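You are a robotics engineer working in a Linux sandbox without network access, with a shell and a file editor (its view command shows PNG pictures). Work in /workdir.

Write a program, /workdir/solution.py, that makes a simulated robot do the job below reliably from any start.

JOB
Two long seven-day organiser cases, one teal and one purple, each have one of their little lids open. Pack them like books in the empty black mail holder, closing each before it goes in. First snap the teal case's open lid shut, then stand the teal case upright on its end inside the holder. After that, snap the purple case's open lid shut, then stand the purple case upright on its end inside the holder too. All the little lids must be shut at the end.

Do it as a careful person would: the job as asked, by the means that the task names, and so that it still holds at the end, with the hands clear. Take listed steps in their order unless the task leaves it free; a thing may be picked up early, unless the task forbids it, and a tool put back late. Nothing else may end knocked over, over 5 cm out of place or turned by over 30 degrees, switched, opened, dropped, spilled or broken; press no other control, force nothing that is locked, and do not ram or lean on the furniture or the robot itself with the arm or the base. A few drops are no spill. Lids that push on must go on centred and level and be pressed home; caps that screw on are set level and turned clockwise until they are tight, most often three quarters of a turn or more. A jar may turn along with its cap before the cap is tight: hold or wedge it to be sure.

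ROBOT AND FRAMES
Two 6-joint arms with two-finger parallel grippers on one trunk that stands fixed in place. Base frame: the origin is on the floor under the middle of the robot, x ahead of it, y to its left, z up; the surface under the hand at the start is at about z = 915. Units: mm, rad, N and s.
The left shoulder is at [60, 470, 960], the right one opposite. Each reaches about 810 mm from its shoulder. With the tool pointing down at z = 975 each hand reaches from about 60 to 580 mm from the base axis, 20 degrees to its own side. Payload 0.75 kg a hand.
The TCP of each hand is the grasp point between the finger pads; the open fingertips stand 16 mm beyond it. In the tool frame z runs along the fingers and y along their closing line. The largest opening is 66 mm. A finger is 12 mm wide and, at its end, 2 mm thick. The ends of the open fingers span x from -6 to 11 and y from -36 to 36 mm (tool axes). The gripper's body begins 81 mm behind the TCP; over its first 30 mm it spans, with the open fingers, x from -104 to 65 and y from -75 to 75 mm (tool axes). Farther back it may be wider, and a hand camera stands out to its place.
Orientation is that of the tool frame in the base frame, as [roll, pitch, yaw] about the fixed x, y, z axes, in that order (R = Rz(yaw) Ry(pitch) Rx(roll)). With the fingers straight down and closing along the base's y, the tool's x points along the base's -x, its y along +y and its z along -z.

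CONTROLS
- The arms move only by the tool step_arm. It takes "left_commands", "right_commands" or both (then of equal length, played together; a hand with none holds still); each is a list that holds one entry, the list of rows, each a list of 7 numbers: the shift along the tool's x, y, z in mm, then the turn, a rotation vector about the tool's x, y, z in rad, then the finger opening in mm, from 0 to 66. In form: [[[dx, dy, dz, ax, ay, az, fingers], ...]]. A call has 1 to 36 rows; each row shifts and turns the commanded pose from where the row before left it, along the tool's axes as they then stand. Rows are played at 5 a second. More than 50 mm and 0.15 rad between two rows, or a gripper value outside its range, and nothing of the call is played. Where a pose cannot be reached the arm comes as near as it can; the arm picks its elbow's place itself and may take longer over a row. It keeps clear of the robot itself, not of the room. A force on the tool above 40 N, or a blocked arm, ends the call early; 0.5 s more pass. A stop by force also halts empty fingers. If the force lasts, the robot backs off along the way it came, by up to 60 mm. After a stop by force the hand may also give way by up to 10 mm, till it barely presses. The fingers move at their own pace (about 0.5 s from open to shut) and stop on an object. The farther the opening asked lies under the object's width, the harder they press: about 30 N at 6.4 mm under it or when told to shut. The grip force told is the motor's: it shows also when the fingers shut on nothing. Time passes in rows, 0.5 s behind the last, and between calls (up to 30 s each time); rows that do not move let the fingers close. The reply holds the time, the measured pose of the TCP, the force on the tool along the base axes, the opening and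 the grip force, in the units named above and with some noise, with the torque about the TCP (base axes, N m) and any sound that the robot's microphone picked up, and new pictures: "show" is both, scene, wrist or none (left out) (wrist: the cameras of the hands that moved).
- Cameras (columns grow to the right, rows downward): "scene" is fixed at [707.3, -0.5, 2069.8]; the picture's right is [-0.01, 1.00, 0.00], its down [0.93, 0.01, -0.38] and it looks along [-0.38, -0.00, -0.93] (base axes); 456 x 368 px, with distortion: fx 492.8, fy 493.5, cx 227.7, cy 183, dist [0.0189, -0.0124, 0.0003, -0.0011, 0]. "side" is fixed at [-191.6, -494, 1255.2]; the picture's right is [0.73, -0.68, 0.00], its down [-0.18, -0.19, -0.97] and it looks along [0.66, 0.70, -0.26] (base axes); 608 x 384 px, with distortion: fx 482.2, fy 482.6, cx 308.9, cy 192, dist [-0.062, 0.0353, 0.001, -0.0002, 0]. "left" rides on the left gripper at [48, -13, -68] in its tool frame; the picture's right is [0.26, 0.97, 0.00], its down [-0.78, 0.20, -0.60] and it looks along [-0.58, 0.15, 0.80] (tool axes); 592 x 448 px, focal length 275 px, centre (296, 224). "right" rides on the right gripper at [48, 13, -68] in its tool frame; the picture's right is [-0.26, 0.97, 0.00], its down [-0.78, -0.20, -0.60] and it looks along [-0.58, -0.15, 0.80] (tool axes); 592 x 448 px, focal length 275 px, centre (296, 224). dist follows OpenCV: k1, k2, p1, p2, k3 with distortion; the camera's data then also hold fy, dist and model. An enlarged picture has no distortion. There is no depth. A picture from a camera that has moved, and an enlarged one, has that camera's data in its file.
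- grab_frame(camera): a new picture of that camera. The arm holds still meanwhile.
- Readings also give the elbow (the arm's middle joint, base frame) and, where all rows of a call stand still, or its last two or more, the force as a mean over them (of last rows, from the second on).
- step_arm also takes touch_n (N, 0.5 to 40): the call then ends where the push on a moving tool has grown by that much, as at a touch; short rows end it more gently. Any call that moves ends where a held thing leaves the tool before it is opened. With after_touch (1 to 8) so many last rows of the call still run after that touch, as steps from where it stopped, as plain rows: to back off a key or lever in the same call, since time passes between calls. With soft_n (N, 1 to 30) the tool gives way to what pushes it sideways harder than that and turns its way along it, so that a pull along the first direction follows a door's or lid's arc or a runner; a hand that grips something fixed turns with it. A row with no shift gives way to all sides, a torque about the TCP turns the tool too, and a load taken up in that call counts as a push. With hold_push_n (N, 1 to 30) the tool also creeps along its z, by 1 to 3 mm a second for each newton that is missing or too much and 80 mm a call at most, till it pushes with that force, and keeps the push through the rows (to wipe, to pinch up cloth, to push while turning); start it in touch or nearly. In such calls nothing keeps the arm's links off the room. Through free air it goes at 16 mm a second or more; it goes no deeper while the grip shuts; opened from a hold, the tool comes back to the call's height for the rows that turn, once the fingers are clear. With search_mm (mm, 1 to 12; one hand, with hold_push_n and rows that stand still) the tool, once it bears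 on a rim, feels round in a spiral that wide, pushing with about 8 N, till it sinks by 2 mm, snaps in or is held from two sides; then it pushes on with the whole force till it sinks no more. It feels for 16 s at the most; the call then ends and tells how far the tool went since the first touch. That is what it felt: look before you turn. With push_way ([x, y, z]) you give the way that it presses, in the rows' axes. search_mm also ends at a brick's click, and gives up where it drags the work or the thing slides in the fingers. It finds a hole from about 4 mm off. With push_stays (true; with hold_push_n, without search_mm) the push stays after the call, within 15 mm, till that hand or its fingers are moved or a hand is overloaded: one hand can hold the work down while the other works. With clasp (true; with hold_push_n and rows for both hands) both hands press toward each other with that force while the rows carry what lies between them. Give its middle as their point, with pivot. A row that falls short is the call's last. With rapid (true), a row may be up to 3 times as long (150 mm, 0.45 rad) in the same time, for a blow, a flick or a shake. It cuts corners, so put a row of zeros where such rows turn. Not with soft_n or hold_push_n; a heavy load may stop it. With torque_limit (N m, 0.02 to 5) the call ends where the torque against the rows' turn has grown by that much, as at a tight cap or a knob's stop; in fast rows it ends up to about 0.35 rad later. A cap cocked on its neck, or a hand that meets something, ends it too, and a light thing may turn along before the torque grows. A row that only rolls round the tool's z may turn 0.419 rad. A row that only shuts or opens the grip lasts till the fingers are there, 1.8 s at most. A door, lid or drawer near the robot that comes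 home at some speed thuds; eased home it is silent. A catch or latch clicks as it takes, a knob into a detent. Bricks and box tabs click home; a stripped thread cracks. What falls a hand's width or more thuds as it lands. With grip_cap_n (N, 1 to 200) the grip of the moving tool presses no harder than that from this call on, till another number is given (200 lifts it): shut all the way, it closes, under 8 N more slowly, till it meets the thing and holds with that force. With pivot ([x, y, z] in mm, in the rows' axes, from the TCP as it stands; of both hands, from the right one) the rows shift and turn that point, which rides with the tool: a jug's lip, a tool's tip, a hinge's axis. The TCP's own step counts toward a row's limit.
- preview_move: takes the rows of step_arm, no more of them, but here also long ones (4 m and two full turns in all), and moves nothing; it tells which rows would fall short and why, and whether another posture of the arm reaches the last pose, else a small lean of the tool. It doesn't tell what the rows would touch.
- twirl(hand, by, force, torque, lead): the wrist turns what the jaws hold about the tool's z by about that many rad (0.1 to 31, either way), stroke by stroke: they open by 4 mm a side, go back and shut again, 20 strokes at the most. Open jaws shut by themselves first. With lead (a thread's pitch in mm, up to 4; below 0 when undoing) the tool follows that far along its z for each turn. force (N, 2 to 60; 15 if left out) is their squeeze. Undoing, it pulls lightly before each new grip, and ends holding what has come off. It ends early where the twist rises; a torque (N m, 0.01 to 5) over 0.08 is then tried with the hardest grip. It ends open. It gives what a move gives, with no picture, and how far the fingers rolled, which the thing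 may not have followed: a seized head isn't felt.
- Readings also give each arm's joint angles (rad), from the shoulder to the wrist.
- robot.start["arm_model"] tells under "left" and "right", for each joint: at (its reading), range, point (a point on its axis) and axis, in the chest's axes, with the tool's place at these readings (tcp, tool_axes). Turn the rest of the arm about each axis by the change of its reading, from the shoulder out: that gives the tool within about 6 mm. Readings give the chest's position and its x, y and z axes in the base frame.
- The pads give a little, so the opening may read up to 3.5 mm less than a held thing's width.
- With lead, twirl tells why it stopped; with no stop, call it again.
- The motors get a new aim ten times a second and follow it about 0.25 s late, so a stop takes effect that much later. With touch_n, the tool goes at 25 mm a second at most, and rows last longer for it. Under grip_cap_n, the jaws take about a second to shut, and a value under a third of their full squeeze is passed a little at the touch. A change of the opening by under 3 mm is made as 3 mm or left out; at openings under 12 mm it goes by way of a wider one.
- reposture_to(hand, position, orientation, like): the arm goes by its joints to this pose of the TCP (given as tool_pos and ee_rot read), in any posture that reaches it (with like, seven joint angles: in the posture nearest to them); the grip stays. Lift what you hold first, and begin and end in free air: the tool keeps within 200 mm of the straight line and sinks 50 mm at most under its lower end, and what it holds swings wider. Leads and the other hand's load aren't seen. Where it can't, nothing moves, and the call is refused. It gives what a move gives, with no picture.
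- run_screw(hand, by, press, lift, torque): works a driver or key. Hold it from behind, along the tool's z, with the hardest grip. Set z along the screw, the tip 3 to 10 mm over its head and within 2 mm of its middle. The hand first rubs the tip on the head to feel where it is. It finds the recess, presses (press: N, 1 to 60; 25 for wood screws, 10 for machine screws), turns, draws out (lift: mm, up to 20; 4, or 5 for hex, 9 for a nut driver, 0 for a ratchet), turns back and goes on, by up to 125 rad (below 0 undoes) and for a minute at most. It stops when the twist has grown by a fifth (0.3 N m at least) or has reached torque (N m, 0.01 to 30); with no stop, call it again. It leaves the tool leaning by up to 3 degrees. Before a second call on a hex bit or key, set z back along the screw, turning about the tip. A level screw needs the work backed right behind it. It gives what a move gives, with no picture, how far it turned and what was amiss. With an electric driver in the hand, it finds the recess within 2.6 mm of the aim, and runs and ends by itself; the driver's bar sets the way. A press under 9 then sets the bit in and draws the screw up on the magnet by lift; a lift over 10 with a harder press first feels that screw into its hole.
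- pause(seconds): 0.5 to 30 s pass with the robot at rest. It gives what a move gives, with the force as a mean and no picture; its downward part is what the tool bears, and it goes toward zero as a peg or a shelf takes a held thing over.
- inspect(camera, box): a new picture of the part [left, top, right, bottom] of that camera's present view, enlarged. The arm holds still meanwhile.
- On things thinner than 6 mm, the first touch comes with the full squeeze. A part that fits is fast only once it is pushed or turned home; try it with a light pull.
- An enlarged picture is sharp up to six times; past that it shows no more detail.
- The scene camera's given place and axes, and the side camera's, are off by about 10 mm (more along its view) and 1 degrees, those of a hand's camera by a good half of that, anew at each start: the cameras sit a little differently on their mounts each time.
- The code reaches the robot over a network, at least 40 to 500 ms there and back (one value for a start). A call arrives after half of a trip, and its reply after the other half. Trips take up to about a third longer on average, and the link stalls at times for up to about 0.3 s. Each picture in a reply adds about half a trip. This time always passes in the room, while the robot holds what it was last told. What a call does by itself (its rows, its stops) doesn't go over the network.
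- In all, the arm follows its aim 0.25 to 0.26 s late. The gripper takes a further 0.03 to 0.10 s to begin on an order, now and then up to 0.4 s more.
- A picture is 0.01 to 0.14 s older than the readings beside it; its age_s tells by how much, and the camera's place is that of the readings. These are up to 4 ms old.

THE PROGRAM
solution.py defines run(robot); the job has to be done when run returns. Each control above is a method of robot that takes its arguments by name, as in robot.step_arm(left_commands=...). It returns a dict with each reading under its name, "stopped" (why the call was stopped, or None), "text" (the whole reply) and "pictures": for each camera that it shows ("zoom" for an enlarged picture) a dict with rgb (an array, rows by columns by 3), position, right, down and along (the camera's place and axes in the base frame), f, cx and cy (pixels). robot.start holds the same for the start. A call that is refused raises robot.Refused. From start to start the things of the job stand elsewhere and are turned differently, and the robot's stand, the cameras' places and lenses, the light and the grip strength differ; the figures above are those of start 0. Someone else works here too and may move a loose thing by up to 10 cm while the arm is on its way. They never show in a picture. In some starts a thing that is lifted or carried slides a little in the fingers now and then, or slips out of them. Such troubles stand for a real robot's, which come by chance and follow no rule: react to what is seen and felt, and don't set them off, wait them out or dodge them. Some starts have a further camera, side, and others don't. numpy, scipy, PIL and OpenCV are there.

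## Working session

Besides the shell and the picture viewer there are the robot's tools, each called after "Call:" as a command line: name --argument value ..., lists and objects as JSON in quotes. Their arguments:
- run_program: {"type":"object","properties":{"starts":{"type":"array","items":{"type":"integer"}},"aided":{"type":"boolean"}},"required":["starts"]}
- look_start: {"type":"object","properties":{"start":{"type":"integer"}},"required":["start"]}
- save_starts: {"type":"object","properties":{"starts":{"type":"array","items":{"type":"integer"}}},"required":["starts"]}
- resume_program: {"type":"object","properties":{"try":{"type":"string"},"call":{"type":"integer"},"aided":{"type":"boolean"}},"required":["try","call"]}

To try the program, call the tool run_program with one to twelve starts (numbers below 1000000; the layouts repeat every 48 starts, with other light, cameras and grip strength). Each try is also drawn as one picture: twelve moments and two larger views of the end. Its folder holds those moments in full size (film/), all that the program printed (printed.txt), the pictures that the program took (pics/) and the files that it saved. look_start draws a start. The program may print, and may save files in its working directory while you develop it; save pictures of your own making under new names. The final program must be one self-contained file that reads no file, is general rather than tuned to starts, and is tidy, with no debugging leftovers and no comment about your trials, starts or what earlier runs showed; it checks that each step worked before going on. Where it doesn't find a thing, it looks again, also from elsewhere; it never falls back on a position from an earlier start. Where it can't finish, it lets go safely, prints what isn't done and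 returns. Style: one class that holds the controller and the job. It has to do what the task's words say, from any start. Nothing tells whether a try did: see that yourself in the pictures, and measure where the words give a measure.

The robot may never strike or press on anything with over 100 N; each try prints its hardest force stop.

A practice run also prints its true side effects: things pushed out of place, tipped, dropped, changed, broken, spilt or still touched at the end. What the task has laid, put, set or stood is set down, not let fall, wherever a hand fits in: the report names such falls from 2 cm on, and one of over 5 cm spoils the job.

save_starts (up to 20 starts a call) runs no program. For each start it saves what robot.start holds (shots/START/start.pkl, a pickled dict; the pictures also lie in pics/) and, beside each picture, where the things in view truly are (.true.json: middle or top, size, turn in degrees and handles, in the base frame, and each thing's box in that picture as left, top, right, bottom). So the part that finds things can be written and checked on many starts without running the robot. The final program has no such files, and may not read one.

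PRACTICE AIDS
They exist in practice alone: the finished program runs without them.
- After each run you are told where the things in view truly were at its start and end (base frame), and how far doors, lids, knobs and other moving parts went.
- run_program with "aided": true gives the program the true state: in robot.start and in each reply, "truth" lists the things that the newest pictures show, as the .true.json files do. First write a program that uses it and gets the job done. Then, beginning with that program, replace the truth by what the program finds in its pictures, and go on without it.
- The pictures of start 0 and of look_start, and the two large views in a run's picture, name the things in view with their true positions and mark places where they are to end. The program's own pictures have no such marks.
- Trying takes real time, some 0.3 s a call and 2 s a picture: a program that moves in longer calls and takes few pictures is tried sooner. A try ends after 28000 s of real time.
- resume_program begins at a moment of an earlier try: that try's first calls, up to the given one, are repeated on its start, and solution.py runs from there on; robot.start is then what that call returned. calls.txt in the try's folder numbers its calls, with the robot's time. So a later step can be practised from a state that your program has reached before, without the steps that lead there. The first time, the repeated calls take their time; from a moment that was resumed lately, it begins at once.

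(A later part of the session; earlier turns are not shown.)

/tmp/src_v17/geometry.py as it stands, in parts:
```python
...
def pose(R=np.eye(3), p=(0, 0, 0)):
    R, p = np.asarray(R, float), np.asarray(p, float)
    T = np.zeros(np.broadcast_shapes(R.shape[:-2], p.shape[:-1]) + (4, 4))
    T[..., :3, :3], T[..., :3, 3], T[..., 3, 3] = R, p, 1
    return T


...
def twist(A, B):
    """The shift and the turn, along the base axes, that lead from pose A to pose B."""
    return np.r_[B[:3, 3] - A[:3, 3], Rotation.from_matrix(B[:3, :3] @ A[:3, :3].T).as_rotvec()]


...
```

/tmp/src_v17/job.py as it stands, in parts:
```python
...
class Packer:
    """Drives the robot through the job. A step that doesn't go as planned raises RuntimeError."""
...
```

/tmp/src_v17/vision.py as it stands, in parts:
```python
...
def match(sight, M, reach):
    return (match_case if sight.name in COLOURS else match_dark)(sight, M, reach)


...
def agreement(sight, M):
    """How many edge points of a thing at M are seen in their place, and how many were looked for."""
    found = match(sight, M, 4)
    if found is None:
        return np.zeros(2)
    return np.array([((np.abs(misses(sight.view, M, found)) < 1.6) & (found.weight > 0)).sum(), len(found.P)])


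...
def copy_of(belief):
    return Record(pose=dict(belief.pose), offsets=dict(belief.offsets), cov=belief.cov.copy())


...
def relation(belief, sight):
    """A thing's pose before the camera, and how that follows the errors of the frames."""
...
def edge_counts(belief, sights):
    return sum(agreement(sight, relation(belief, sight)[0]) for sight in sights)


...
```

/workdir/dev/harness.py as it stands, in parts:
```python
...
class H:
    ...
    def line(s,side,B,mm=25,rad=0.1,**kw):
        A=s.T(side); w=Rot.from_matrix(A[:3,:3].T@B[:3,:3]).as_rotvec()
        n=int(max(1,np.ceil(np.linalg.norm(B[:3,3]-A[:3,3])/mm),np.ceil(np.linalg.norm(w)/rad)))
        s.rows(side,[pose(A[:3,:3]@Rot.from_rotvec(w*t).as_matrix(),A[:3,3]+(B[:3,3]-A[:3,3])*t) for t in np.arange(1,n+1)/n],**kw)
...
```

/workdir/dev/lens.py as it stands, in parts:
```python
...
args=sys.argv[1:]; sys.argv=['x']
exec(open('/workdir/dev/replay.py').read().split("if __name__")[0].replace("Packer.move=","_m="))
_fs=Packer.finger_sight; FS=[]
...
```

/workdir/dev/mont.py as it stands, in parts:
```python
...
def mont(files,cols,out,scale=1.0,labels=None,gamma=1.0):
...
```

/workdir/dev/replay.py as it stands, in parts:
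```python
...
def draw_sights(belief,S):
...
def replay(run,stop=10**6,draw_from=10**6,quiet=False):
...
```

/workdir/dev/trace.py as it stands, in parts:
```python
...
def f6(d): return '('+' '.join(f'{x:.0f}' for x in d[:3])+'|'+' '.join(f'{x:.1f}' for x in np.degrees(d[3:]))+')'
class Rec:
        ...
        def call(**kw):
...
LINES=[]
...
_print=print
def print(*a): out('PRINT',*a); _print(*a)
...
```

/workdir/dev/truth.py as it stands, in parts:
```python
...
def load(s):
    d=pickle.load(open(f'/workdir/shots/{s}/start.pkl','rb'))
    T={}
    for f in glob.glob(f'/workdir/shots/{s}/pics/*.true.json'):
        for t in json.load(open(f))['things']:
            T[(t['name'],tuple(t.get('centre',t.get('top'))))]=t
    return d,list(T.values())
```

View /workdir/runs/017_start338/film.png

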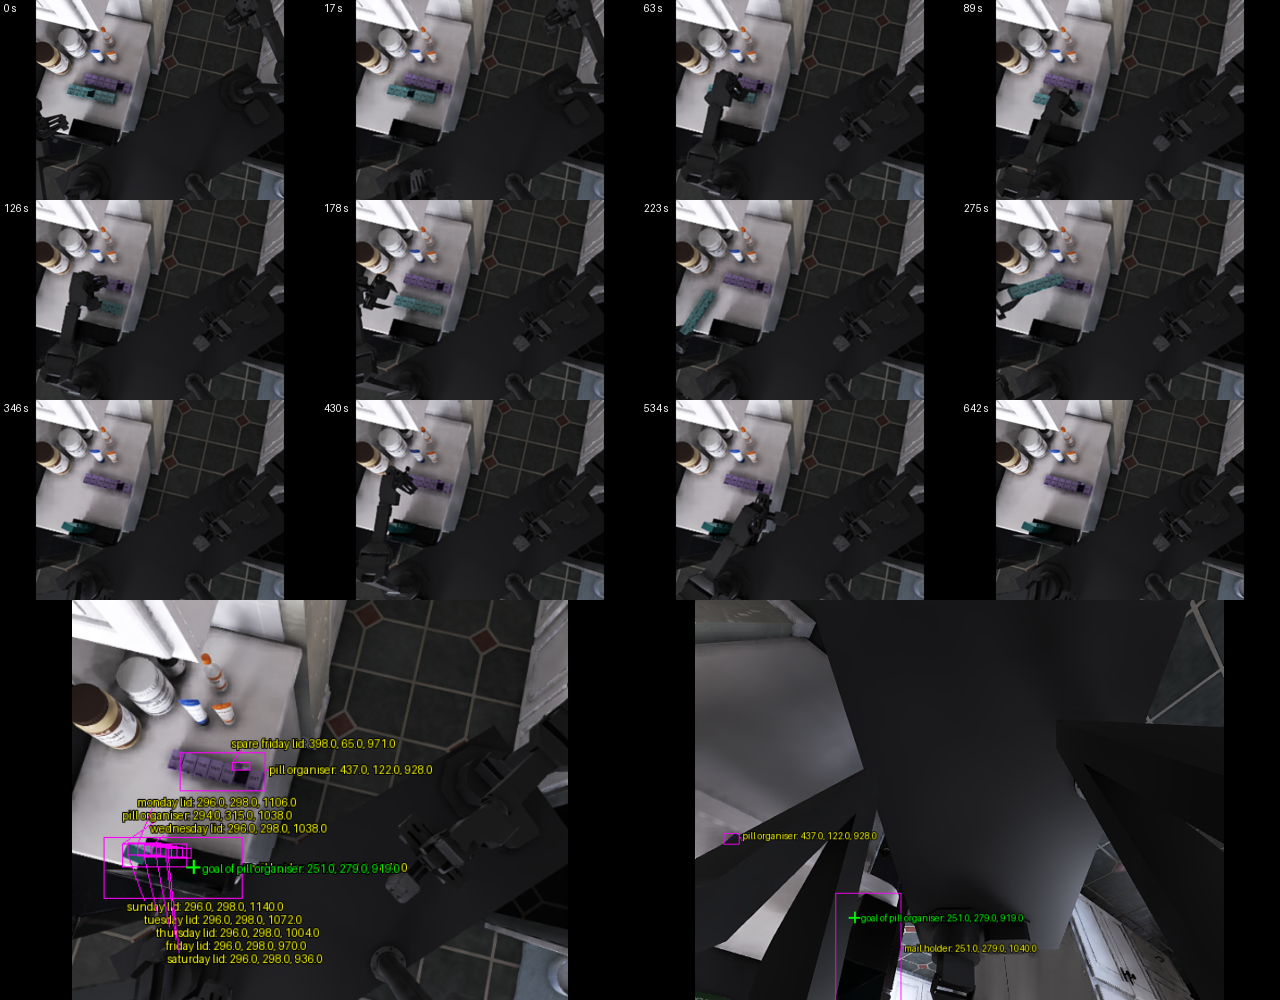

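```bash
cd /workdir; grep -n "found\|PRINT\|^drag\|^shut\|^take" runs/017_start338/trace.txt | cut -c1-200 | head -30; echo; for s in 341 347; do echo == $s; grep -v "lens #\|look #" runs/017_start$s/trace.txt | cut -c1-190 | grep -B9 -A3 PRINT | head -90; done
```

```text
2:  found teal #2 True (442 209 915|-0.1 0.1 -133.8) {3: 70}  215/299,166/288 
3:  found purple #2 True (446 112 915|-0.1 -0.2 -134.6) {5: 70, 1: 70}  161/272,178/223 
4:  found holder #4 None (255 279 914|0.2 0.2 44.8) {}  188/215,105/110 
5:  found holder #16 None (256 279 915|0.1 0.2 44.8) {}  174/233,98/131 
6:  found teal #16 True (445 212 915|0.1 0.0 -133.8) {3: 70}  257/291,129/149 
7:  found purple #16 True (450 117 915|-0.1 -0.1 -135.1) {5: 70, 1: 4}  221/251,237/261 
8:drag teal #16 t=27
19:shut_lid teal #45 t=97
30:take teal #70 t=150
46:take teal #115 t=234
65:  found teal #208 True (286 329 1037|40.6 82.8 -41.6) {} PACKED 84/89,152/157 
66:  found purple #208 True (446 121 915|0.0 -0.0 -135.1) {5: 70, 1: 4}  223/253,246/268 
67:shut_lid purple #208 t=345
79:PRINT setback: the left arm has met something
82:  found teal #242 True (285 328 1038|40.7 82.7 -41.8) {} PACKED 84/89,152/157 
83:  found purple #242 True (446 121 915|-0.0 0.1 -134.4) {5: 70, 1: 4}  230/252,240/262 
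84:shut_lid purple #242 t=408
94:PRINT setback: the left arm has met something
97:  found teal #275 True (285 329 1037|40.6 82.7 -41.9) {} PACKED 81/87,152/157 
98:  found purple #275 True (442 122 915|-0.1 0.1 -134.6) {5: 70, 1: 4}  224/252,247/265 
99:shut_lid purple #275 t=466
109:PRINT setback: the left arm has met something
112:  found teal #306 True (285 328 1037|40.7 82.7 -42.0) {} PACKED 86/90,152/157 
113:  found purple #306 True (440 121 915|-0.0 -0.2 -135.4) {5: 70, 1: 4}  228/263,245/268 
114:shut_lid purple #306 t=524
124:PRINT setback: the left arm has met something
127:  found teal #336 True (285 328 1037|40.6 82.7 -41.9) {} PACKED 86/90,152/157 
128:  found purple #336 True (439 123 915|-0.0 0.1 -135.8) {5: 70, 1: 4}  239/264,249/269 
129:shut_lid purple #336 t=580
140:PRINT setback: the left arm has met something

== 341
  found purple #13 True (525 111 915|-0.1 -0.0 -126.3) {5: 70}  253/279,143/260 
drag teal #13 t=25
  stroke 0s right risk 0.0 z[-0.7  0.  -0.7] x[ 0.6  0.5 -0.6] at [74.5  1.2 54. ] [-56.  -21.6   0. ]
   press 7 #36 (1 2 -6|1.1 -0.7 0.1) [5.4, 9.1, 11.4]
   press 7 #37 (-53 -23 -1|-0.7 0.6 -0.5) [10.6, 13.3, 13.3]
   press 7 #38 (-3 -1 0|-0.3 -0.1 0.2) [7.6, 8.5, 10.6]
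shut_lid teal #45 t=99
  stroke 0s right risk 1.7 z[-0.7 -0.2 -0.7] x[-0.6  0.6  0.5] at [ 10.  -10.1  50. ] 
     ! 53 [] stopped in row 2 (right hand): the force on the tool passed its limit at 40 N (the readings are from after the stop); the commanded pose is now the measured one
PRINT setback: the right arm has met something
back_off  #53 t=117
     ! 54 ['right hand out of reach, approached as far as the arm can'] None
survey  #55 t=121
--
     ! 85 ['heard'] None
   press 12 #85 (-1 -2 -2|-0.3 0.2 0.3) [10.9, 18.0, 17.6]
   move #90 miss (-0 -0 8|0.9 -0.1 0.2)
take teal #94 t=198
  slots 15s [ 3.6  4.6 11.3  0.   0. ]
  plan_standing 3s right risk 7.5 pick 0.6 face 0 from (2,-138,-165) grasp [99.1 -4.  24.9] z[-0.3  0.  -1. ] x[ 1.   0.  -0.3] slot [-55.   18.9] facing 60 tilt -15
      q3=0.70@5 m0.25 fH=8@6 cW=7@6
stand  #115 t=250
     ! 116 [] stopped in row 5 (right hand): the force on the tool passed its limit at 40 N (the readings are from after the stop); the commanded pose is now the measured one
PRINT setback: the right arm has met something
back_off  #116 t=254
stand  #117 t=257
     ! 118 [] stopped in row 4 (right hand): the force on the tool passed its limit at 40 N (the readings are from after the stop); the commanded pose is now the measured one
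PRINT setback: the right arm has met something
back_off  #118 t=263
stand  #119 t=264
let_go  #160 t=302
--
let_go  #293 t=511
   press 2 #294 (0 1 -5|0.1 -0.1 0.1) [1.8, -0.7, 6.3]
   press 2 #295 (-0 -0 -4|-0.0 -0.0 0.1) [0.6, -0.4, 6.3]
   press 2 #296 (-0 -0 -5|-0.1 0.2 -0.3) [-5.1, 0.1, 5.7]
   press 2 #297 (0 -0 -0|-0.1 -0.1 -0.2) [-1.6, 1.5, 6.3]
   move #299 miss (-1 -1 -4|0.0 0.9 0.1)
take purple #302 t=527
  plan_standing 2s left risk 3.8 pick 1.4 face 0 from (221,-49,-105) grasp [-102.8   -4.    28.8] z[1.  0.  0.3] x[ 0.3  0.  -1. ] slot [62.  12.5] facing 90 tilt 15
      q5=2.07@0 m0.13 fH=12@6 own=16@0 cW=10@3
PRINT setback: the purple case is not seen where it should be
back_off  #316 t=556
survey  #318 t=562
  found teal #330 True (235 221 1039|79.9 -62.6 80.2) {} PACKED 71/80,0/0 
== 347
survey  #0 t=0
  found teal #2 True (399 281 915|0.0 0.1 38.7) {3: 70}  190/255,215/272 
  found purple #2 True (391 73 915|-0.2 0.1 40.4) {5: 70}  253/349,214/289 
  found holder #4 None (214 244 915|0.0 0.1 44.5) {}  154/195,196/234 
  found holder #16 None (215 244 915|0.1 -0.0 45.0) {}  162/197,195/246 
  found teal #16 True (400 274 915|-0.0 -0.0 38.7) {3: 70}  327/353,214/255 
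  found purple #16 True (394 68 915|0.1 -0.1 40.6) {5: 70}  268/345,237/277 
shut_lid teal #16 t=32
  stroke 0s left risk 0.2 z[-0.3  0.  -1. ] x[-1.   0.   0.3] at [  1.9 -15.   53.1] 
PRINT setback: the teal case is not seen where it should be
back_off  #32 t=67
   move #33 miss (-1 -0 -4|0.5 0.4 0.0)
survey  #34 t=72
--
   press 8 #218 (5 -4 -6|-1.0 -1.5 0.3) [6.3, -3.1, 10.7]
   move #221 miss (-0 -1 4|-0.6 -0.4 -0.2)
take purple #225 t=437
  plan_standing 4s right risk 2.4 pick 0.3 face 0 from (3,-257,-7) grasp [-99.  -4.  24.] z[ 0.  0. -1.] x[-1.  0.  0.] slot [-54.7   8.1] facing 80 tilt 15
      q3=0.77@0 m0.32 fS=18@6 cW=6@5
stand  #247 t=487
   SLID #252
lay_down  #252 t=492
     ! 253 [] stopped in row 1 (right hand): the held thing left the tool; the commanded pose is now the measured one
PRINT setback: the purple case has slipped out of the fingers
back_off  #253 t=502
     ! 254 ['right hand out of reach, approached as far as the arm can'] None
     ! 255 ['right hand out of reach, approached as far as the arm can'] None
PRINT setback: the right arm fell short
survey  #255 t=504
  found teal #260 True (239 278 1039|65.6 71.4 -65.6) {} PACKED 90/114,157/189 
  found purple #260 True (371 100 915|-0.0 -0.2 19.5) {}  350/369,241/262 
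take purple #260 t=512
  plan_standing 4s right risk 3.2 pick 0.3 face 0 from (7,-213,-26) grasp [-99.1  -4.   24.9] z[ 0.3  0.  -1. ] x[-1.   0.  -0.3] slot [-51.6   6.2] facing 70 tilt 15
      q3=0.84@0 m0.39 cW=4@5
     ! 274 [] stopped in row 5 (right hand): the force on the tool passed its limit at 40 N (the readings are from after the stop); the commanded pose is now the measured one
PRINT setback: the right arm has met something
back_off  #274 t=545
   move #275 miss (0 -0 9|0.7 -0.1 -0.2)
survey  #276 t=548
```

```bash
cd /workdir; cat dev/calls.py; cat dev/near.py; cat dev/replay.py; python dev/calls.py 017_start341 49 56 | cut -c1-250; python dev/calls.py 017_start341 113 121 | cut -c1-250;  python dev/calls.py 017_start347 270 276 | cut -c1-250
```

```text
import pickle,sys,numpy as np
s,log=pickle.load(open(f'/workdir/runs/{sys.argv[1]}/log.pkl','rb'))
np.set_printoptions(suppress=True,linewidth=200,precision=1)
for i in range(int(sys.argv[2])-1,min(int(sys.argv[3]),len(log))):
    m,kw,r=log[i]
    if m=='step_arm':
        side='left' if 'left_commands' in kw else 'right'; rows=np.array(kw[side+'_commands'][0]); t=rows.sum(0)
        print(i+1,side[0],len(rows),'sum',t[:3],np.degrees(t[3:6]),'->',r[side+'_tool_pos'],r[side+'_joint angles'],'F',r[side+'_ft_force'],'w',r[side+'_width'],{k:v for k,v in kw.items() if 'comm' not in k and k!='push_way'} or '',r['stopped'] or '',r.get('heard',''))
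    else: print(i+1,m,kw.get('camera'))
# near.py RUN call: which balls are nearest to what at a logged call (readings, no skew)
import sys,os,pickle
os.environ['REPLAY']='1'
exec(''.join(open(f'/workdir/src/{f}.py').read() for f in('geometry','vision','planning','job'))+open('/workdir/dev/trace.py').read())
s,log=pickle.load(open(f'/workdir/runs/{sys.argv[1]}/log.pkl','rb')); H=true_pose(s['truth'],'holder')
m,kw,r=log[int(sys.argv[2])-1]; side='left' if 'left_commands' in kw else 'right'; q=np.delete(r[side+'_joint angles'],2)
P,rad=arm_balls(side,q,66,np.eye(4)); T,c=forward(side,q); _print('tool z',T[:3,2],'x',T[:3,0],r['text'][-400:] if len(sys.argv)>3 else '')
for n,b in dict(holder=holder_solid(H),keep=moved(H,KEEP_OUT),stand=ROBOT_STAND,counter=[box((*COUNTER_FROM,-400),(*COUNTER_TO,0),H)]).items():
    g=gaps(P[:,None],rad[:,None],b); i=g.argmin(); _print(n,round(g[i]),P[i],'holder frame',apply(inv(H),P[i]),'tool',apply(inv(T),P[i]))
p=palm_balls(side)[:-3]; _print('own',gaps_to_own_arm(apply(T,p[:,:3]),p[:,3],c))
# replay.py RUN [stop_call] [draw_from]: feeds a logged run to the current sources; resyncs on pictures
import sys,os,pickle
os.environ['REPLAY']='1'
exec(''.join(open(f'/workdir/src/{f}.py').read() for f in('geometry','vision','planning','job'))+open('/workdir/dev/trace.py').read())
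sys.path.insert(0,'/workdir/dev'); from mont import mont
class End(BaseException): pass
class Fake:
    class Refused(Exception): pass
    def __init__(s,run,stop):
        s.start,s.log=pickle.load(open(f'/workdir/runs/{run}/log.pkl','rb')); s.i=0; s.stop=min(stop,len(s.log)); s.last=dict(s.start); s.start=s.last; s.idle=0; s.used=set()
    def step_arm(s,**kw):
        while s.i in s.used: s.i+=1
        if s.i>=s.stop: raise End
        key=lambda kw: [(k,v[0][-1][6]) if 'comm' in k else k for k,v in kw.items()]
        j=s.i
        while j<s.stop and s.log[j][0]=='step_arm':
            if key(s.log[j][1])==key(kw): s.last=dict(s.log[j][2]); s.i=j+1; s.idle=0; return s.last
            j+=1
        s.idle+=1
        if s.idle>40: raise End
        return s.last
    def pic(s,name,camera):
        while s.i<s.stop:
            j=s.i
            while j<len(s.log) and s.log[j][0]!='step_arm':
                if j not in s.used and s.log[j][0]==name and s.log[j][1]['camera']==camera: s.used.add(j); REC[0].n=j; return s.log[j][2]
                j+=1
            if j>=s.stop: break
            s.i=j+1; s.last.clear(); s.last.update(s.log[j][2]); P[0].update(s.last)
        raise End
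    def grab_frame(s,camera): return s.pic('grab_frame',camera)
    def inspect(s,camera,box): return s.pic('inspect',camera)
def draw_sights(belief,S):
    ims=[]
    for view in {id(s.view):s.view for s in S}.values():
        im=(255*(np.clip(view.im,0,255)/255)**0.7).astype(np.uint8)[...,::-1].copy()
        for s in S:
            if s.view is not view: continue
            M=relation(belief,s)[0]; f=match(s,M,4)
            if f is None: continue
            for u,r,w in zip(project(view,apply(M,f.P)),misses(view,M,f),f.weight):
                cv2.circle(im,tuple(np.round(u).astype(int).tolist()),1,(0,255,0) if w>0 and abs(r)<1.6 else (0,0,255),-1)
        ims.append(im)
    return ims
Packer.move=lambda s,arm,T,*a,**k: [s.play(arm,T[None],40) for _ in range(2)]
REC=[None]; P=[None]; PICS={}
def replay(run,stop=10**6,draw_from=10**6,quiet=False):
    global DRAW,out
    r=Rec(Fake(run,stop)); REC[0]=r; p=P[0]=Packer(r)
    def d(self,res):
        if r.n>=draw_from: PICS[r.n]=draw_sights(self.belief,[s for S in res.values() for s in S])
    DRAW=d
    if not quiet: out=lambda *a: _print(*a,flush=True)
    try: p.run()
    except (End,RuntimeError): pass
    return p
if __name__=='__main__':
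    a=sys.argv; p=replay(a[1],*map(int,a[2:]))
    if PICS: mont([im for k in PICS for im in PICS[k]][-9:],3,'/tmp/replay.png',0.8)
49 grab_frame right
50 inspect scene
51 inspect side
52 r 2 sum [0. 0. 0.] [-0. -0. -0.] -> [420.2, 120.1, 1040.5] [0.948, 0.794, 0.0, 0.616, 0.318, 0.962, -2.704] F [10.2, 15.4, 3.6] w 0.0   
53 r 2 sum [-4.2  0.  -0.8] [-0.8 -0.6 -0.1] -> [418.5, 116.6, 1029.0] [0.949, 0.791, 0.0, 0.642, 0.307, 0.97, -2.704] F [-14.4, -20.5, -8.8] w 0.0  stopped in row 2 (right hand): the force on the tool passed its limit at 40 N (the readings are from 
54 r 6 sum [ 25.2 -30.  -38.7] [0. 0. 0.] -> [416.7, 114.0, 1084.4] [0.949, 0.916, 0.0, 0.218, 0.269, 1.237, -2.616] F [-3.6, -3.2, 1.8] w 0.0   
55 r 2 sum [0. 0. 0.] [0. 0. 0.] -> [415.6, 112.8, 1085.5] [0.949, 0.916, 0.0, 0.213, 0.269, 1.246, -2.616] F [-2.0, -1.6, 0.5] w 65.9   
56 r 10 sum [-158.9  -46.5  -58.2] [-11.1 -11.6  37.8] -> [240.0, 103.4, 1099.8] [1.213, 0.613, 0.0, 0.614, 0.168, 1.408, -1.747] F [13.0, 31.4, 14.1] w 65.9   
113 grab_frame right
114 inspect scene
115 inspect side
116 r 5 sum [-31.5   0.7 -20.5] [-8.4 -9.3 22.1] -> [343.2, 79.9, 986.1] [1.065, 0.771, 0.0, 0.668, 0.094, 1.349, 0.257] F [-4.9, -8.5, -3.2] w 49.3  stopped in row 5 (right hand): the force on the tool passed its limit at 40 N (the readings are from
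117 r 11 sum [17.4 -0.4 -7. ] [  6.    4.8 -15.5] -> [331.9, 63.8, 989.5] [1.107, 0.778, 0.0, 0.621, -0.017, 1.487, 0.042] F [-4.4, -11.0, -4.0] w 49.3   
118 r 4 sum [-20.8 -22.5 -30.6] [-5.7 -7.3 15.1] -> [335.3, 62.9, 993.5] [1.089, 0.754, 0.0, 0.658, 0.017, 1.452, 0.082] F [-6.5, -14.4, -3.8] w 49.3  stopped in row 4 (right hand): the force on the tool passed its limit at 40 N (the readings are fro
119 r 3 sum [1.4 3.6 2.2] [ 1.8  1.1 -3.7] -> [331.1, 60.6, 989.4] [1.105, 0.754, 0.0, 0.668, -0.021, 1.464, 0.042] F [-10.7, -22.6, -7.8] w 49.3   
120 r 4 sum [  4.2 -14.4  -4.4] [-2.8 -1.6  2.7] -> [340.2, 52.7, 968.9] [1.068, 0.737, 0.0, 0.766, 0.033, 1.398, 0.037] F [16.9, 32.2, 5.0] w 49.3   
121 grab_frame right
270 grab_frame right
271 r 2 sum [0.2 1.6 5.6] [-0.1  0.2  0.6] -> [278.5, 46.8, 970.4] [1.239, 0.714, 0.0, 0.796, -0.194, 1.536, 0.827] F [-2.9, -8.6, 2.3] w 0.0   
272 r 3 sum [-2.8  0.7 -8.1] [-1.1 -0.6  0.4] -> [278.2, 48.1, 970.5] [1.239, 0.716, 0.0, 0.796, -0.187, 1.531, 0.833] F [-6.9, -18.5, -6.7] w 0.0   
273 r 9 sum [-1.1  0.1 40.2] [ 0.7  0.3 -0.2] -> [286.0, 56.2, 961.3] [1.232, 0.714, 0.0, 0.833, -0.195, 1.445, 0.84] F [1.1, 15.1, 24.6] w 0.0   
274 r 5 sum [ 6.5 -4.5 21.9] [ 1.7  2.2 -0.6] -> [286.0, 56.0, 961.4] [1.232, 0.705, 0.0, 0.846, -0.197, 1.433, 0.84] F [-1.2, -5.2, -1.5] w 0.0  stopped in row 5 (right hand): the force on the tool passed its limit at 40 N (the readings are from aft
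275 r 6 sum [-13.8  -0.5 -54.7] [-0.3  0.  -0.3] -> [285.6, 55.8, 1024.9] [1.232, 0.747, 0.0, 0.559, -0.192, 1.662, 0.792] F [-10.1, -29.0, -10.6] w 0.0   
276 r 2 sum [-0.1 -0.1 -0. ] [ 0. -0.  0.] -> [285.9, 55.8, 1024.6] [1.232, 0.747, 0.0, 0.56, -0.192, 1.66, 0.792] F [2.4, 8.2, 7.3] w 65.8   
```

```bash
cd /workdir; for s in 337 341 342 347; do echo == $s; cut -c1-170 runs/017_start$s/trace.txt | grep -B5 "not seen" ; done; python - <<'E'
import pickle,glob,numpy as np
for f in sorted(glob.glob('/workdir/runs/01[2-7]_*/log.pkl')):
    try: s,log=pickle.load(open(f,'rb'))
    except Exception as e: continue
    out=[]; cl=[]
    for i,(m,kw,r) in enumerate(log):
        if m!='step_arm': continue
        side='left' if 'left_commands' in kw else 'right'
        if r['stopped'] and 'force' in r['stopped']: out.append(f"#{i+1} q3={r[side+'_joint angles'][3]:.2f} p={kw.get('hold_push_n')}")
        if 'click' in str(r.get('heard')): cl.append(kw.get('hold_push_n',0))
    print(f.split('/')[-2],cl,*out, end=' | ')
E
```

```text
== 337
drag teal #10 t=20
  stroke 0s right risk 0.0 z[-0.5 -0.4 -0.8] x[-0.8  0.6  0.1] at [74.6  5.3 50.3] [-52.7 -60.2  -0. ]
   lens #21 [-4.9  2.   4.4] [45, 27, 69]
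   look #21 h:93/136,104/105,16/161 t:186/204,236/295,3/84 p:328/338,167/196,0/0 skew(0 0 0|0.0 0.0 0.0)
   look #27 h:1/37 t:38/101 p:0/0 skew(16 -0 -10|0.3 1.8 -1.4)
PRINT setback: the teal case is not seen where it should be
== 341
      q5=2.07@0 m0.13 fH=12@6 own=16@0 cW=10@3
   lens #313 [ 2.6 -1.4 -1.4] [72, 91, 97, 90, 80, 93]
   look #313 h:94/145,17/30,16/16 t:59/74,0/8,0/0 p:250/275,78/98,26/53 skew(-1 3 -3|-0.8 0.6 -1.8)
   lens #316 [ 2.6 -1.3 -1.4] [72, 94, 97, 90, 80, 93, 94]
   look #316 h:16/16 t:0/0 p:26/56 skew(-1 3 -3|-0.6 0.6 -1.8)
PRINT setback: the purple case is not seen where it should be
== 342
shut_lid teal #15 t=25
  stroke 0s right risk 1.7 z[ 0.3  0.2 -0.9] x[ 1.  -0.1  0.2] at [ -1.9 -19.9  53. ] 
   lens #26 [ 4.2 -7.1 -4.9] [94, 73, 73]
   look #26 h:108/156,215/231,38/125 t:38/57,185/204,39/103 p:70/117,151/159,0/0 skew(8 -9 -24|2.0 3.1 -0.4)
   look #32 h:0/16 t:1/61 p:0/0 skew(8 -11 -23|2.1 3.1 -0.5)
PRINT setback: the teal case is not seen where it should be
--
  found purple #143 True (439 -236 915|-0.2 0.2 169.3) {5: 70}  213/257,291/307 
shut_lid purple #143 t=227
  stroke 0s right risk 0.5 z[-0.3  0.  -1. ] x[ 0.8 -0.5 -0.2] at [ 64.8 -11.6  54.5] 
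   look #149 h:86/144,184/207,0/0 t:50/54,144/155,0/0 p:204/245,201/217,41/117 skew(-5 13 -6|-6.0 -4.9 0.9)
   look #153 h:0/0 t:0/0 p:30/181 skew(-5 14 -6|-6.0 -4.9 0.8)
PRINT setback: the purple case is not seen where it should be
== 347
shut_lid teal #16 t=32
  stroke 0s left risk 0.2 z[-0.3  0.  -1. ] x[-1.   0.   0.3] at [  1.9 -15.   53.1] 
   lens #27 [-5.5 -3.9 -1.3] [63, 94, 69]
   look #27 h:157/196,193/247,4/65 t:228/247,209/255,108/232 p:281/337,235/279,0/0 skew(9 -0 -10|-1.6 -0.5 2.1)
   look #32 h:0/32 t:66/162 p:0/0 skew(7 1 -8|-1.7 0.4 1.7)
PRINT setback: the teal case is not seen where it should be
012_start100 [9, 9] | 012_start101 [18, 0] | 012_start103 [24, 30] #183 q3=1.35 p=30 | 012_start108 [9, 24] #239 q3=1.66 p=24 #271 q3=1.85 p=30 #384 q3=1.87 p=30 | 012_start112 [9, 18] | 012_start113 [24, 13] | 012_start115 [9, 24] #157 q3=1.42 p=24 | 012_start136 [13, 13] | 012_start75 [13] | 012_start99 [13, 13] #69 q3=0.96 p=None | 014_start171 [8] | 014_start49 [12, 16] #37 q3=1.02 p=None #71 q3=0.95 p=None | 014_start51 [8, 12] | 014_start55 [12, 16] #188 q3=1.32 p=16 | 014_start56 [8, 8] #92 q3=2.37 p=None | 014_start60 [12, 20] #283 q3=0.67 p=None | 014_start64 [8, 8] | 014_start81 [0, 0] | 014_start88 [12, 12] | 015_start242 [8, 8] | 015_start250 [16, 12] | 015_start255 [12, 8] | 015_start263 [16, 16] | 015_start264 [16, 8] | 015_start267 [16, 12] | 015_start268 [12, 12] | 015_start275 [8, 8] | 015_start277 [0, 0] #77 q3=1.31 p=None | 015_start285 [12, 12] | 016_start301 [8, 16] | 016_start302 [12, 8] | 016_start305 [16, 12] | 016_start306 [8, 8] | 016_start308 [12, 8] | 016_start314 [8, 8] | 016_start315 [16, 8] | 016_start325 [16, 8] #61 q3=1.50 p=16 | 016_start326 [20, 20] #182 q3=1.42 p=20 | 016_start327 [8, 12] | 017_start336 [8, 8] | 017_start337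 [12, 16] | 017_start338 [8] #235 q3=1.48 p=30 #266 q3=1.43 p=24 #299 q3=1.42 p=24 #329 q3=1.43 p=24 #362 q3=1.46 p=27 | 017_start339 [12, 8] | 017_start341 [12, 16] #53 q3=0.64 p=None #116 q3=0.67 p=None #118 q3=0.66 p=None | 017_start342 [0, 8] | 017_start344 [12, 8] | 017_start345 [8, 8] | 017_start346 [16, 12] | 017_start347 [8, 8] #274 q3=0.85 p=None | 
```

```bash
cd /workdir; export OMP_NUM_THREADS=1 OPENBLAS_NUM_THREADS=1; cat > dev/hv.py <<'E'
# hv.py out.png RUN:call[,call] ... : hand-camera overlays after the looks that end at these calls (replay)
import sys
sys.argv,args=sys.argv[:1],sys.argv[1:]
__name__='x'
exec(open('/workdir/dev/replay.py').read())
ims=[]
for a in args[1:]:
    run,calls=a.split(':'); calls=list(map(int,calls.split(','))); PICS.clear(); LINES.clear()
    replay(run,max(calls)+1,min(calls)-3,quiet=True)
    _print(run,*[l[:170] for l in LINES if any(f'look #{c+d} ' in l for c in calls for d in(-2,-1,0))],sep='\n')
    for c in calls:
        k=min(PICS,key=lambda k:abs(k-c)); ims.append(PICS[k][-1])
mont(ims,3,args[0],0.85)
E
timeout 500 python -W ignore dev/hv.py /tmp/hv.png 017_start337:21,27 017_start342:26,32,149,153 017_start347:27,32
```

```text
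setback: the teal case is not seen where it should be
017_start337
   look #21 h:93/136,104/105,16/161 t:186/204,236/295,3/84 p:328/338,167/196,0/0 skew(0 0 0|0.0 0.0 0.0)
   look #27 h:1/37 t:38/101 p:0/0 skew(16 -0 -10|0.3 1.8 -1.4)
setback: the teal case is not seen where it should be
setback: the lid of the teal case has not snapped shut
017_start342
   look #26 h:108/156,215/231,38/125 t:38/57,185/204,39/103 p:70/117,151/159,0/0 skew(8 -9 -24|2.0 3.1 -0.4)
   look #32 h:0/16 t:1/61 p:0/0 skew(8 -11 -23|2.1 3.1 -0.5)
setback: the teal case is not seen where it should be
017_start347
   look #27 h:157/196,193/247,4/65 t:228/247,209/255,108/232 p:281/337,235/279,0/0 skew(9 -0 -10|-1.6 -0.5 2.1)
   look #32 h:0/32 t:66/162 p:0/0 skew(7 1 -8|-1.7 0.4 1.7)
```

View /tmp/hv.png

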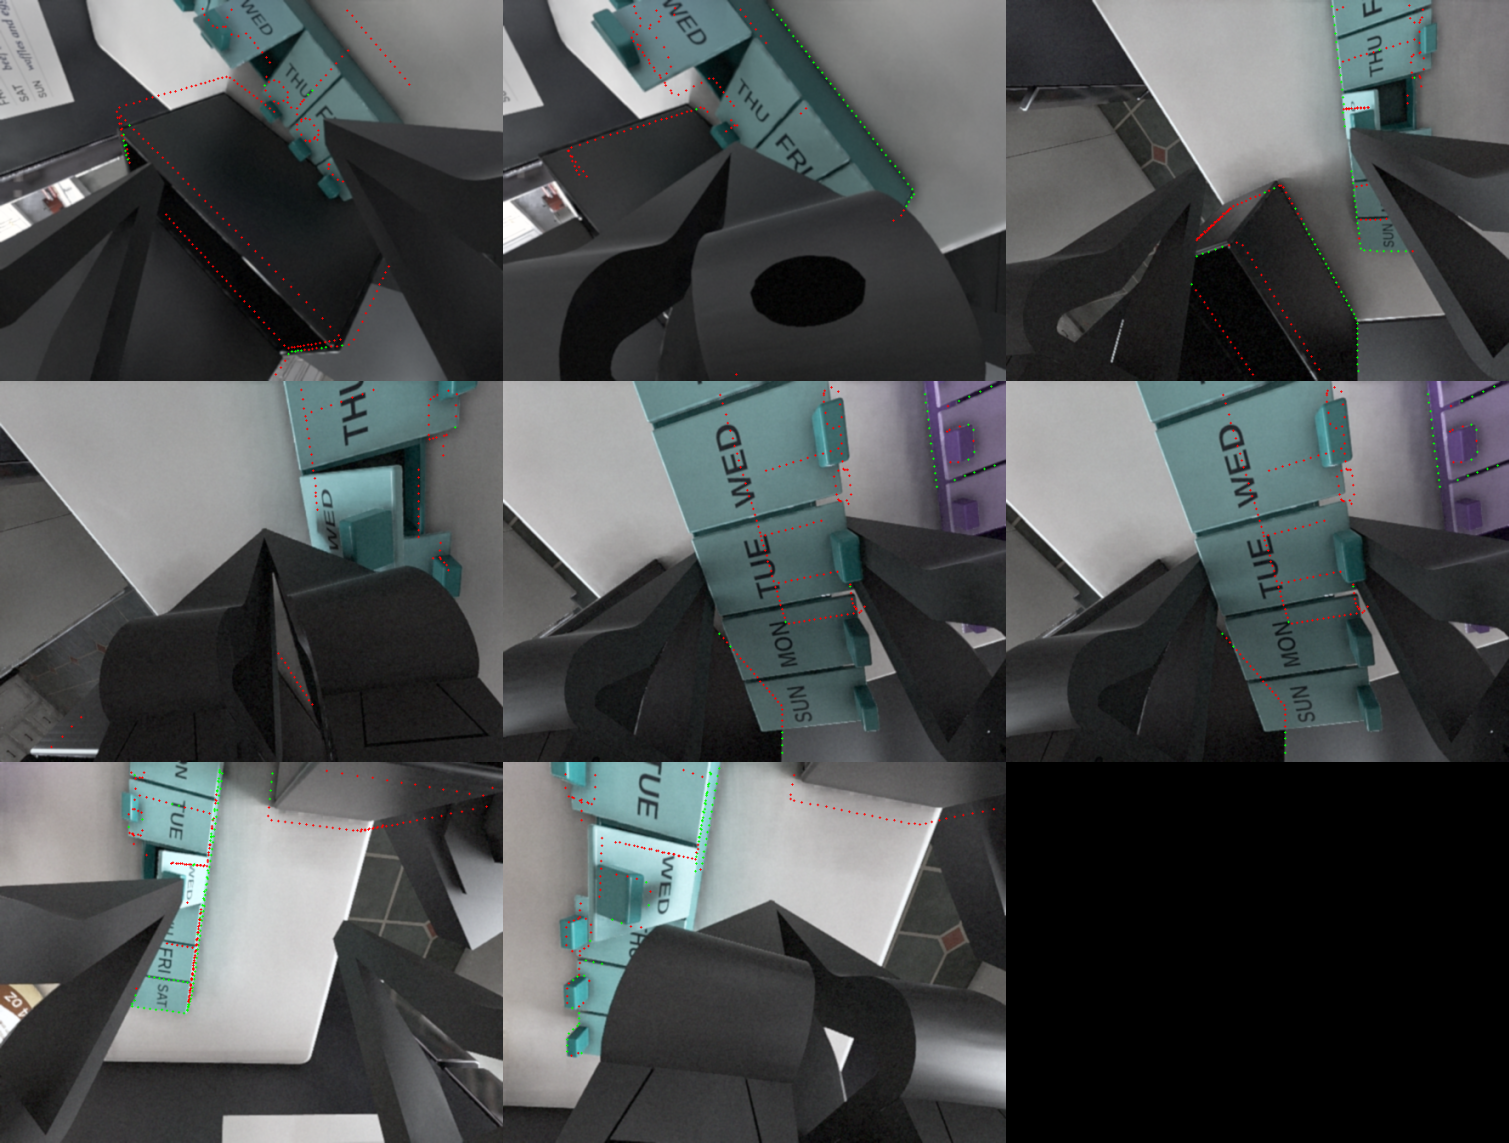

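```bash
cd /workdir; export OMP_NUM_THREADS=1 OPENBLAS_NUM_THREADS=1; df -h /tmp /workdir | tail -2; cat > dev/weak.py <<'E'
# weak.py RUN... : saves the looks whose hand sight fits badly to /tmp/weak
import sys
sys.argv,args=sys.argv[:1],sys.argv[1:]
__name__='x'
exec(open('/workdir/dev/replay.py').read())
os.makedirs('/tmp/weak',exist_ok=True)
_adj=adjusted; FIRST=[]
def adjusted(b,S,*a,**k):
    if sys._getframe(1).f_code.co_name=='look' and not FIRST: FIRST.append((copy_of(b),S))
    return _adj(b,S,*a,**k)
_look=Packer.look
def look(s,arm,wide=True):
    FIRST.clear(); r=_look(s,arm,wide); close=[S[-1] for S in r.values()]
    a,n=edge_counts(s.belief,close); line=LINES[-1]; mine=line.split(' skew')[0]
    same=any(l.startswith(mine) for l in ORIG); COUNT[0]+=1; COUNT[1]+=same
    if not same: 
        COUNT[2]+=1
        if COUNT[2]>3: raise End
    else: COUNT[2]=0
    if same and n>30 and a/n<0.68: pickle.dump((*FIRST[0],arm.side,bool(s.held)),open(f'/tmp/weak/{RUN}_{s.robot.n}.pkl','wb')); COUNT[3]+=1
    return r
Packer.look=look
for RUN in args:
    ORIG=open(f'/workdir/runs/{RUN}/trace.txt').read().split('\n'); COUNT=[0,0,0,0]; LINES.clear()
    try: replay(RUN,quiet=True)
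    except Exception as e: _print(RUN,'error',e)
    _print(RUN,COUNT,sum('look #' in l for l in ORIG),flush=True)
E
(ls runs | grep '^01[67]_' | xargs -P2 -n2 timeout 1500 python -W ignore dev/weak.py > /tmp/weak.txt 2>&1; echo done >> /tmp/weak.txt) & sleep 570; grep -v setback /tmp/weak.txt
```

```text
/dev/vda        252G  8.0G   74G  10% /
/dev/vda        252G  8.0G   74G  10% /
016_start301 [11, 7, 4, 0] 27
016_start305 [23, 15, 4, 1] 54
016_start306 [8, 4, 4, 1] 25
016_start302 [19, 10, 4, 2] 32
016_start308 [11, 5, 4, 0] 25
016_start315 [13, 7, 4, 0] 28
016_start314 [43, 39, 1, 1] 43
016_start325 [28, 23, 0, 0] 28
016_start326 [13, 6, 4, 0] 30
017_start336 [16, 8, 4, 0] 24
016_start327 [24, 19, 0, 0] 24
017_start337 [36, 25, 4, 4] 36
```

```bash
cd /workdir; sleep 240; grep -v setback /tmp/weak.txt | tail -9; ls /tmp/weak; python - <<'E'
import re,glob
for f in sorted(glob.glob('runs/01[567]_*/trace.txt')):
    o=[]
    for l in open(f):
        m=re.match(r'\s+look #(\d+)',l)
        if not m: continue
        parts=re.findall(r' ([htp]):([\d/,]+)',l); c={k:tuple(map(int,v.split(',')[-1].split('/'))) for k,v in parts}
        a=sum(c[k][0] for k in c if k!='h'); n=sum(c[k][1] for k in c if k!='h')
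        if n>30 and a/n<0.58: o.append(f"#{m[1]}{'H' if 'slip' in l else ''}:{a}/{n}")
    if o: print(f.split('/')[1],*o)
E
```

```text
016_start327 [24, 19, 0, 0] 24
017_start337 [36, 25, 4, 4] 36
017_start338 [15, 8, 4, 1] 37
017_start341 [16, 6, 4, 1] 43
017_start339 [10, 5, 4, 1] 28
017_start342 [9, 5, 4, 5] 29
017_start344 [11, 4, 4, 0] 35
017_start346 [10, 4, 4, 0] 39
017_start345 [19, 7, 4, 1] 30
016_start302_111.pkl
016_start302_29.pkl
016_start305_108.pkl
016_start306_57.pkl
016_start314_77.pkl
017_start337_21.pkl
017_start337_241.pkl
017_start337_27.pkl
017_start337_45.pkl
017_start338_31.pkl
017_start339_60.pkl
017_start341_145.pkl
017_start342_26.pkl
017_start342_32.pkl
017_start342_49.pkl
017_start342_56.pkl
017_start342_63.pkl
017_start345_27.pkl
017_start347_27.pkl
017_start347_32.pkl
015_start242 #29:137/270 #56:47/115 #223H:41/74 #228H:36/74 #235H:36/74
015_start250 #59:75/151
015_start255 #30:51/184 #57:20/87
015_start263 #170H:48/93
015_start268 #273H:68/126 #278H:61/122 #334H:91/158 #339H:80/153 #348:67/120
015_start285 #35:105/186 #157H:107/199
016_start302 #111:6/171
016_start305 #103H:51/110 #108H:50/110 #337H:56/167 #342H:56/159 #347H:63/143 #374:144/250 #383:28/84 #386:32/91
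016_start306 #57:57/217
016_start314 #77H:67/130
016_start326 #108H:138/292
017_start337 #21:3/84 #27:38/101 #241:30/72
017_start338 #31:160/334 #193H:54/101
017_start339 #60:46/116
017_start341 #313:26/53 #316:26/56 #407:44/97
017_start342 #26:39/103 #32:1/61 #49:187/327 #56:74/172 #63:20/123 #149:41/117 #153:30/181 #190:1/101
017_start345 #186:57/106
017_start346 #93H:209/371
017_start347 #27:108/232 #32:66/162 #252H:14/76
```

```bash
cd /workdir; export OMP_NUM_THREADS=1 OPENBLAS_NUM_THREADS=1; cat > dev/multi.py <<'E'
import sys,glob,time
sys.argv,args=sys.argv[:1],sys.argv[1:]
__name__='x'
exec(open('/workdir/dev/replay.py').read())
def close_of(S): return [s for s in S if len(s.eye)==3]
def rep(b,S,side): return ' '.join(f"{s.name[0]}:%d/%d"%tuple(agreement(s,relation(b,s)[0])) for s in close_of(S))+' '+f6(twist(np.eye(4),b.pose[side]))
ims=[]
for f in sorted(glob.glob('/tmp/weak/*.pkl')):
    if args and not any(a in f for a in args): continue
    b,S,side,held=pickle.load(open(f,'rb')); base=adjusted(b,S); C=close_of(S)
    _print(f[10:-4],'H'*held,'prior',f6(twist(np.eye(4),b.pose[side])),'->',rep(base,S,side))
    ims.append(draw_sights(base,C)[0])
mont(ims[:20],5,'/tmp/hv.png',0.6)
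E
timeout 500 python -W ignore dev/multi.py
```

```text
016_start302_111  prior (4 3 -2|-0.3 1.3 -2.4) -> h:10/102 t:28/168 p:0/0 (-0 2 -8|0.8 0.0 -3.9)
016_start302_29  prior (-3 7 -3|-0.7 -1.1 -2.6) -> h:23/41 t:20/20 p:2/10 (-3 7 -2|-1.0 -1.0 -2.5)
016_start305_108 H prior (-6 1 -2|-2.6 -1.1 -0.1) -> h:0/0 t:50/110 p:0/0 (-5 2 -1|-2.7 -1.2 -0.2)
016_start306_57  prior (4 4 -3|2.1 -1.5 -2.0) -> h:0/10 t:44/63 p:14/127 (4 1 -1|4.3 -1.3 -1.6)
016_start314_77 H prior (-1 2 -3|-0.9 -0.4 1.0) -> h:0/0 t:63/131 p:0/0 (-2 -2 -0|-0.0 0.2 1.7)
017_start337_21  prior (0 0 0|0.0 0.0 0.0) -> h:18/166 t:20/108 p:0/0 (1 15 13|-1.6 -0.5 0.9)
017_start337_241  prior (14 -3 3|-0.1 0.7 -0.6) -> h:3/14 t:0/0 p:30/72 (15 -3 3|-0.8 0.7 -0.2)
017_start337_27  prior (0 0 0|0.0 0.0 0.0) -> h:0/35 t:40/105 p:0/0 (18 -1 -12|0.7 2.1 -1.3)
017_start337_45  prior (14 -8 -10|1.0 1.3 -1.3) -> h:92/152 t:67/103 p:0/0 (14 -5 -2|-1.5 -0.0 -1.3)
017_start338_31  prior (3 -2 -2|1.3 -1.0 5.7) -> h:0/0 t:84/221 p:76/113 (4 -2 -1|1.5 -0.5 5.9)
017_start339_60  prior (2 3 -4|-2.1 1.4 1.8) -> h:0/0 t:34/79 p:12/37 (2 3 -4|-2.2 1.2 1.8)
017_start341_145 H prior (-1 4 -2|-0.2 -0.4 0.4) -> h:40/95 t:174/223 p:0/0 (-1 1 -2|-0.5 -0.9 0.3)
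017_start342_26  prior (0 0 0|0.0 0.0 0.0) -> h:38/125 t:39/103 p:0/0 (8 -9 -24|2.0 3.1 -0.4)
017_start342_32  prior (8 -11 -23|2.0 3.1 -0.6) -> h:1/14 t:13/60 p:0/0 (8 -12 -22|2.2 3.0 0.0)
017_start342_49  prior (11 -4 -24|0.7 4.1 -0.4) -> h:24/52 t:180/297 p:7/30 (5 -8 -17|1.4 5.1 0.1)
017_start342_56  prior (6 -9 -17|1.4 5.1 0.0) -> h:11/23 t:74/164 p:0/8 (5 -10 -17|0.7 5.0 -0.4)
017_start342_63  prior (7 -11 -14|0.6 5.0 -0.6) -> h:16/25 t:8/74 p:17/45 (8 -12 -14|0.9 5.0 -0.9)
017_start345_27  prior (-7 -3 -4|1.3 -1.9 -0.3) -> h:6/11 t:74/91 p:66/116 (-7 -3 -4|1.6 -2.3 -0.2)
017_start347_27  prior (0 0 0|0.0 0.0 0.0) -> h:4/104 t:89/246 p:0/9 (20 -1 -17|-1.2 -2.1 2.2)
017_start347_32  prior (8 -2 -10|-1.6 -0.4 2.1) -> h:0/32 t:68/162 p:0/0 (7 1 -8|-1.7 0.4 1.7)
```

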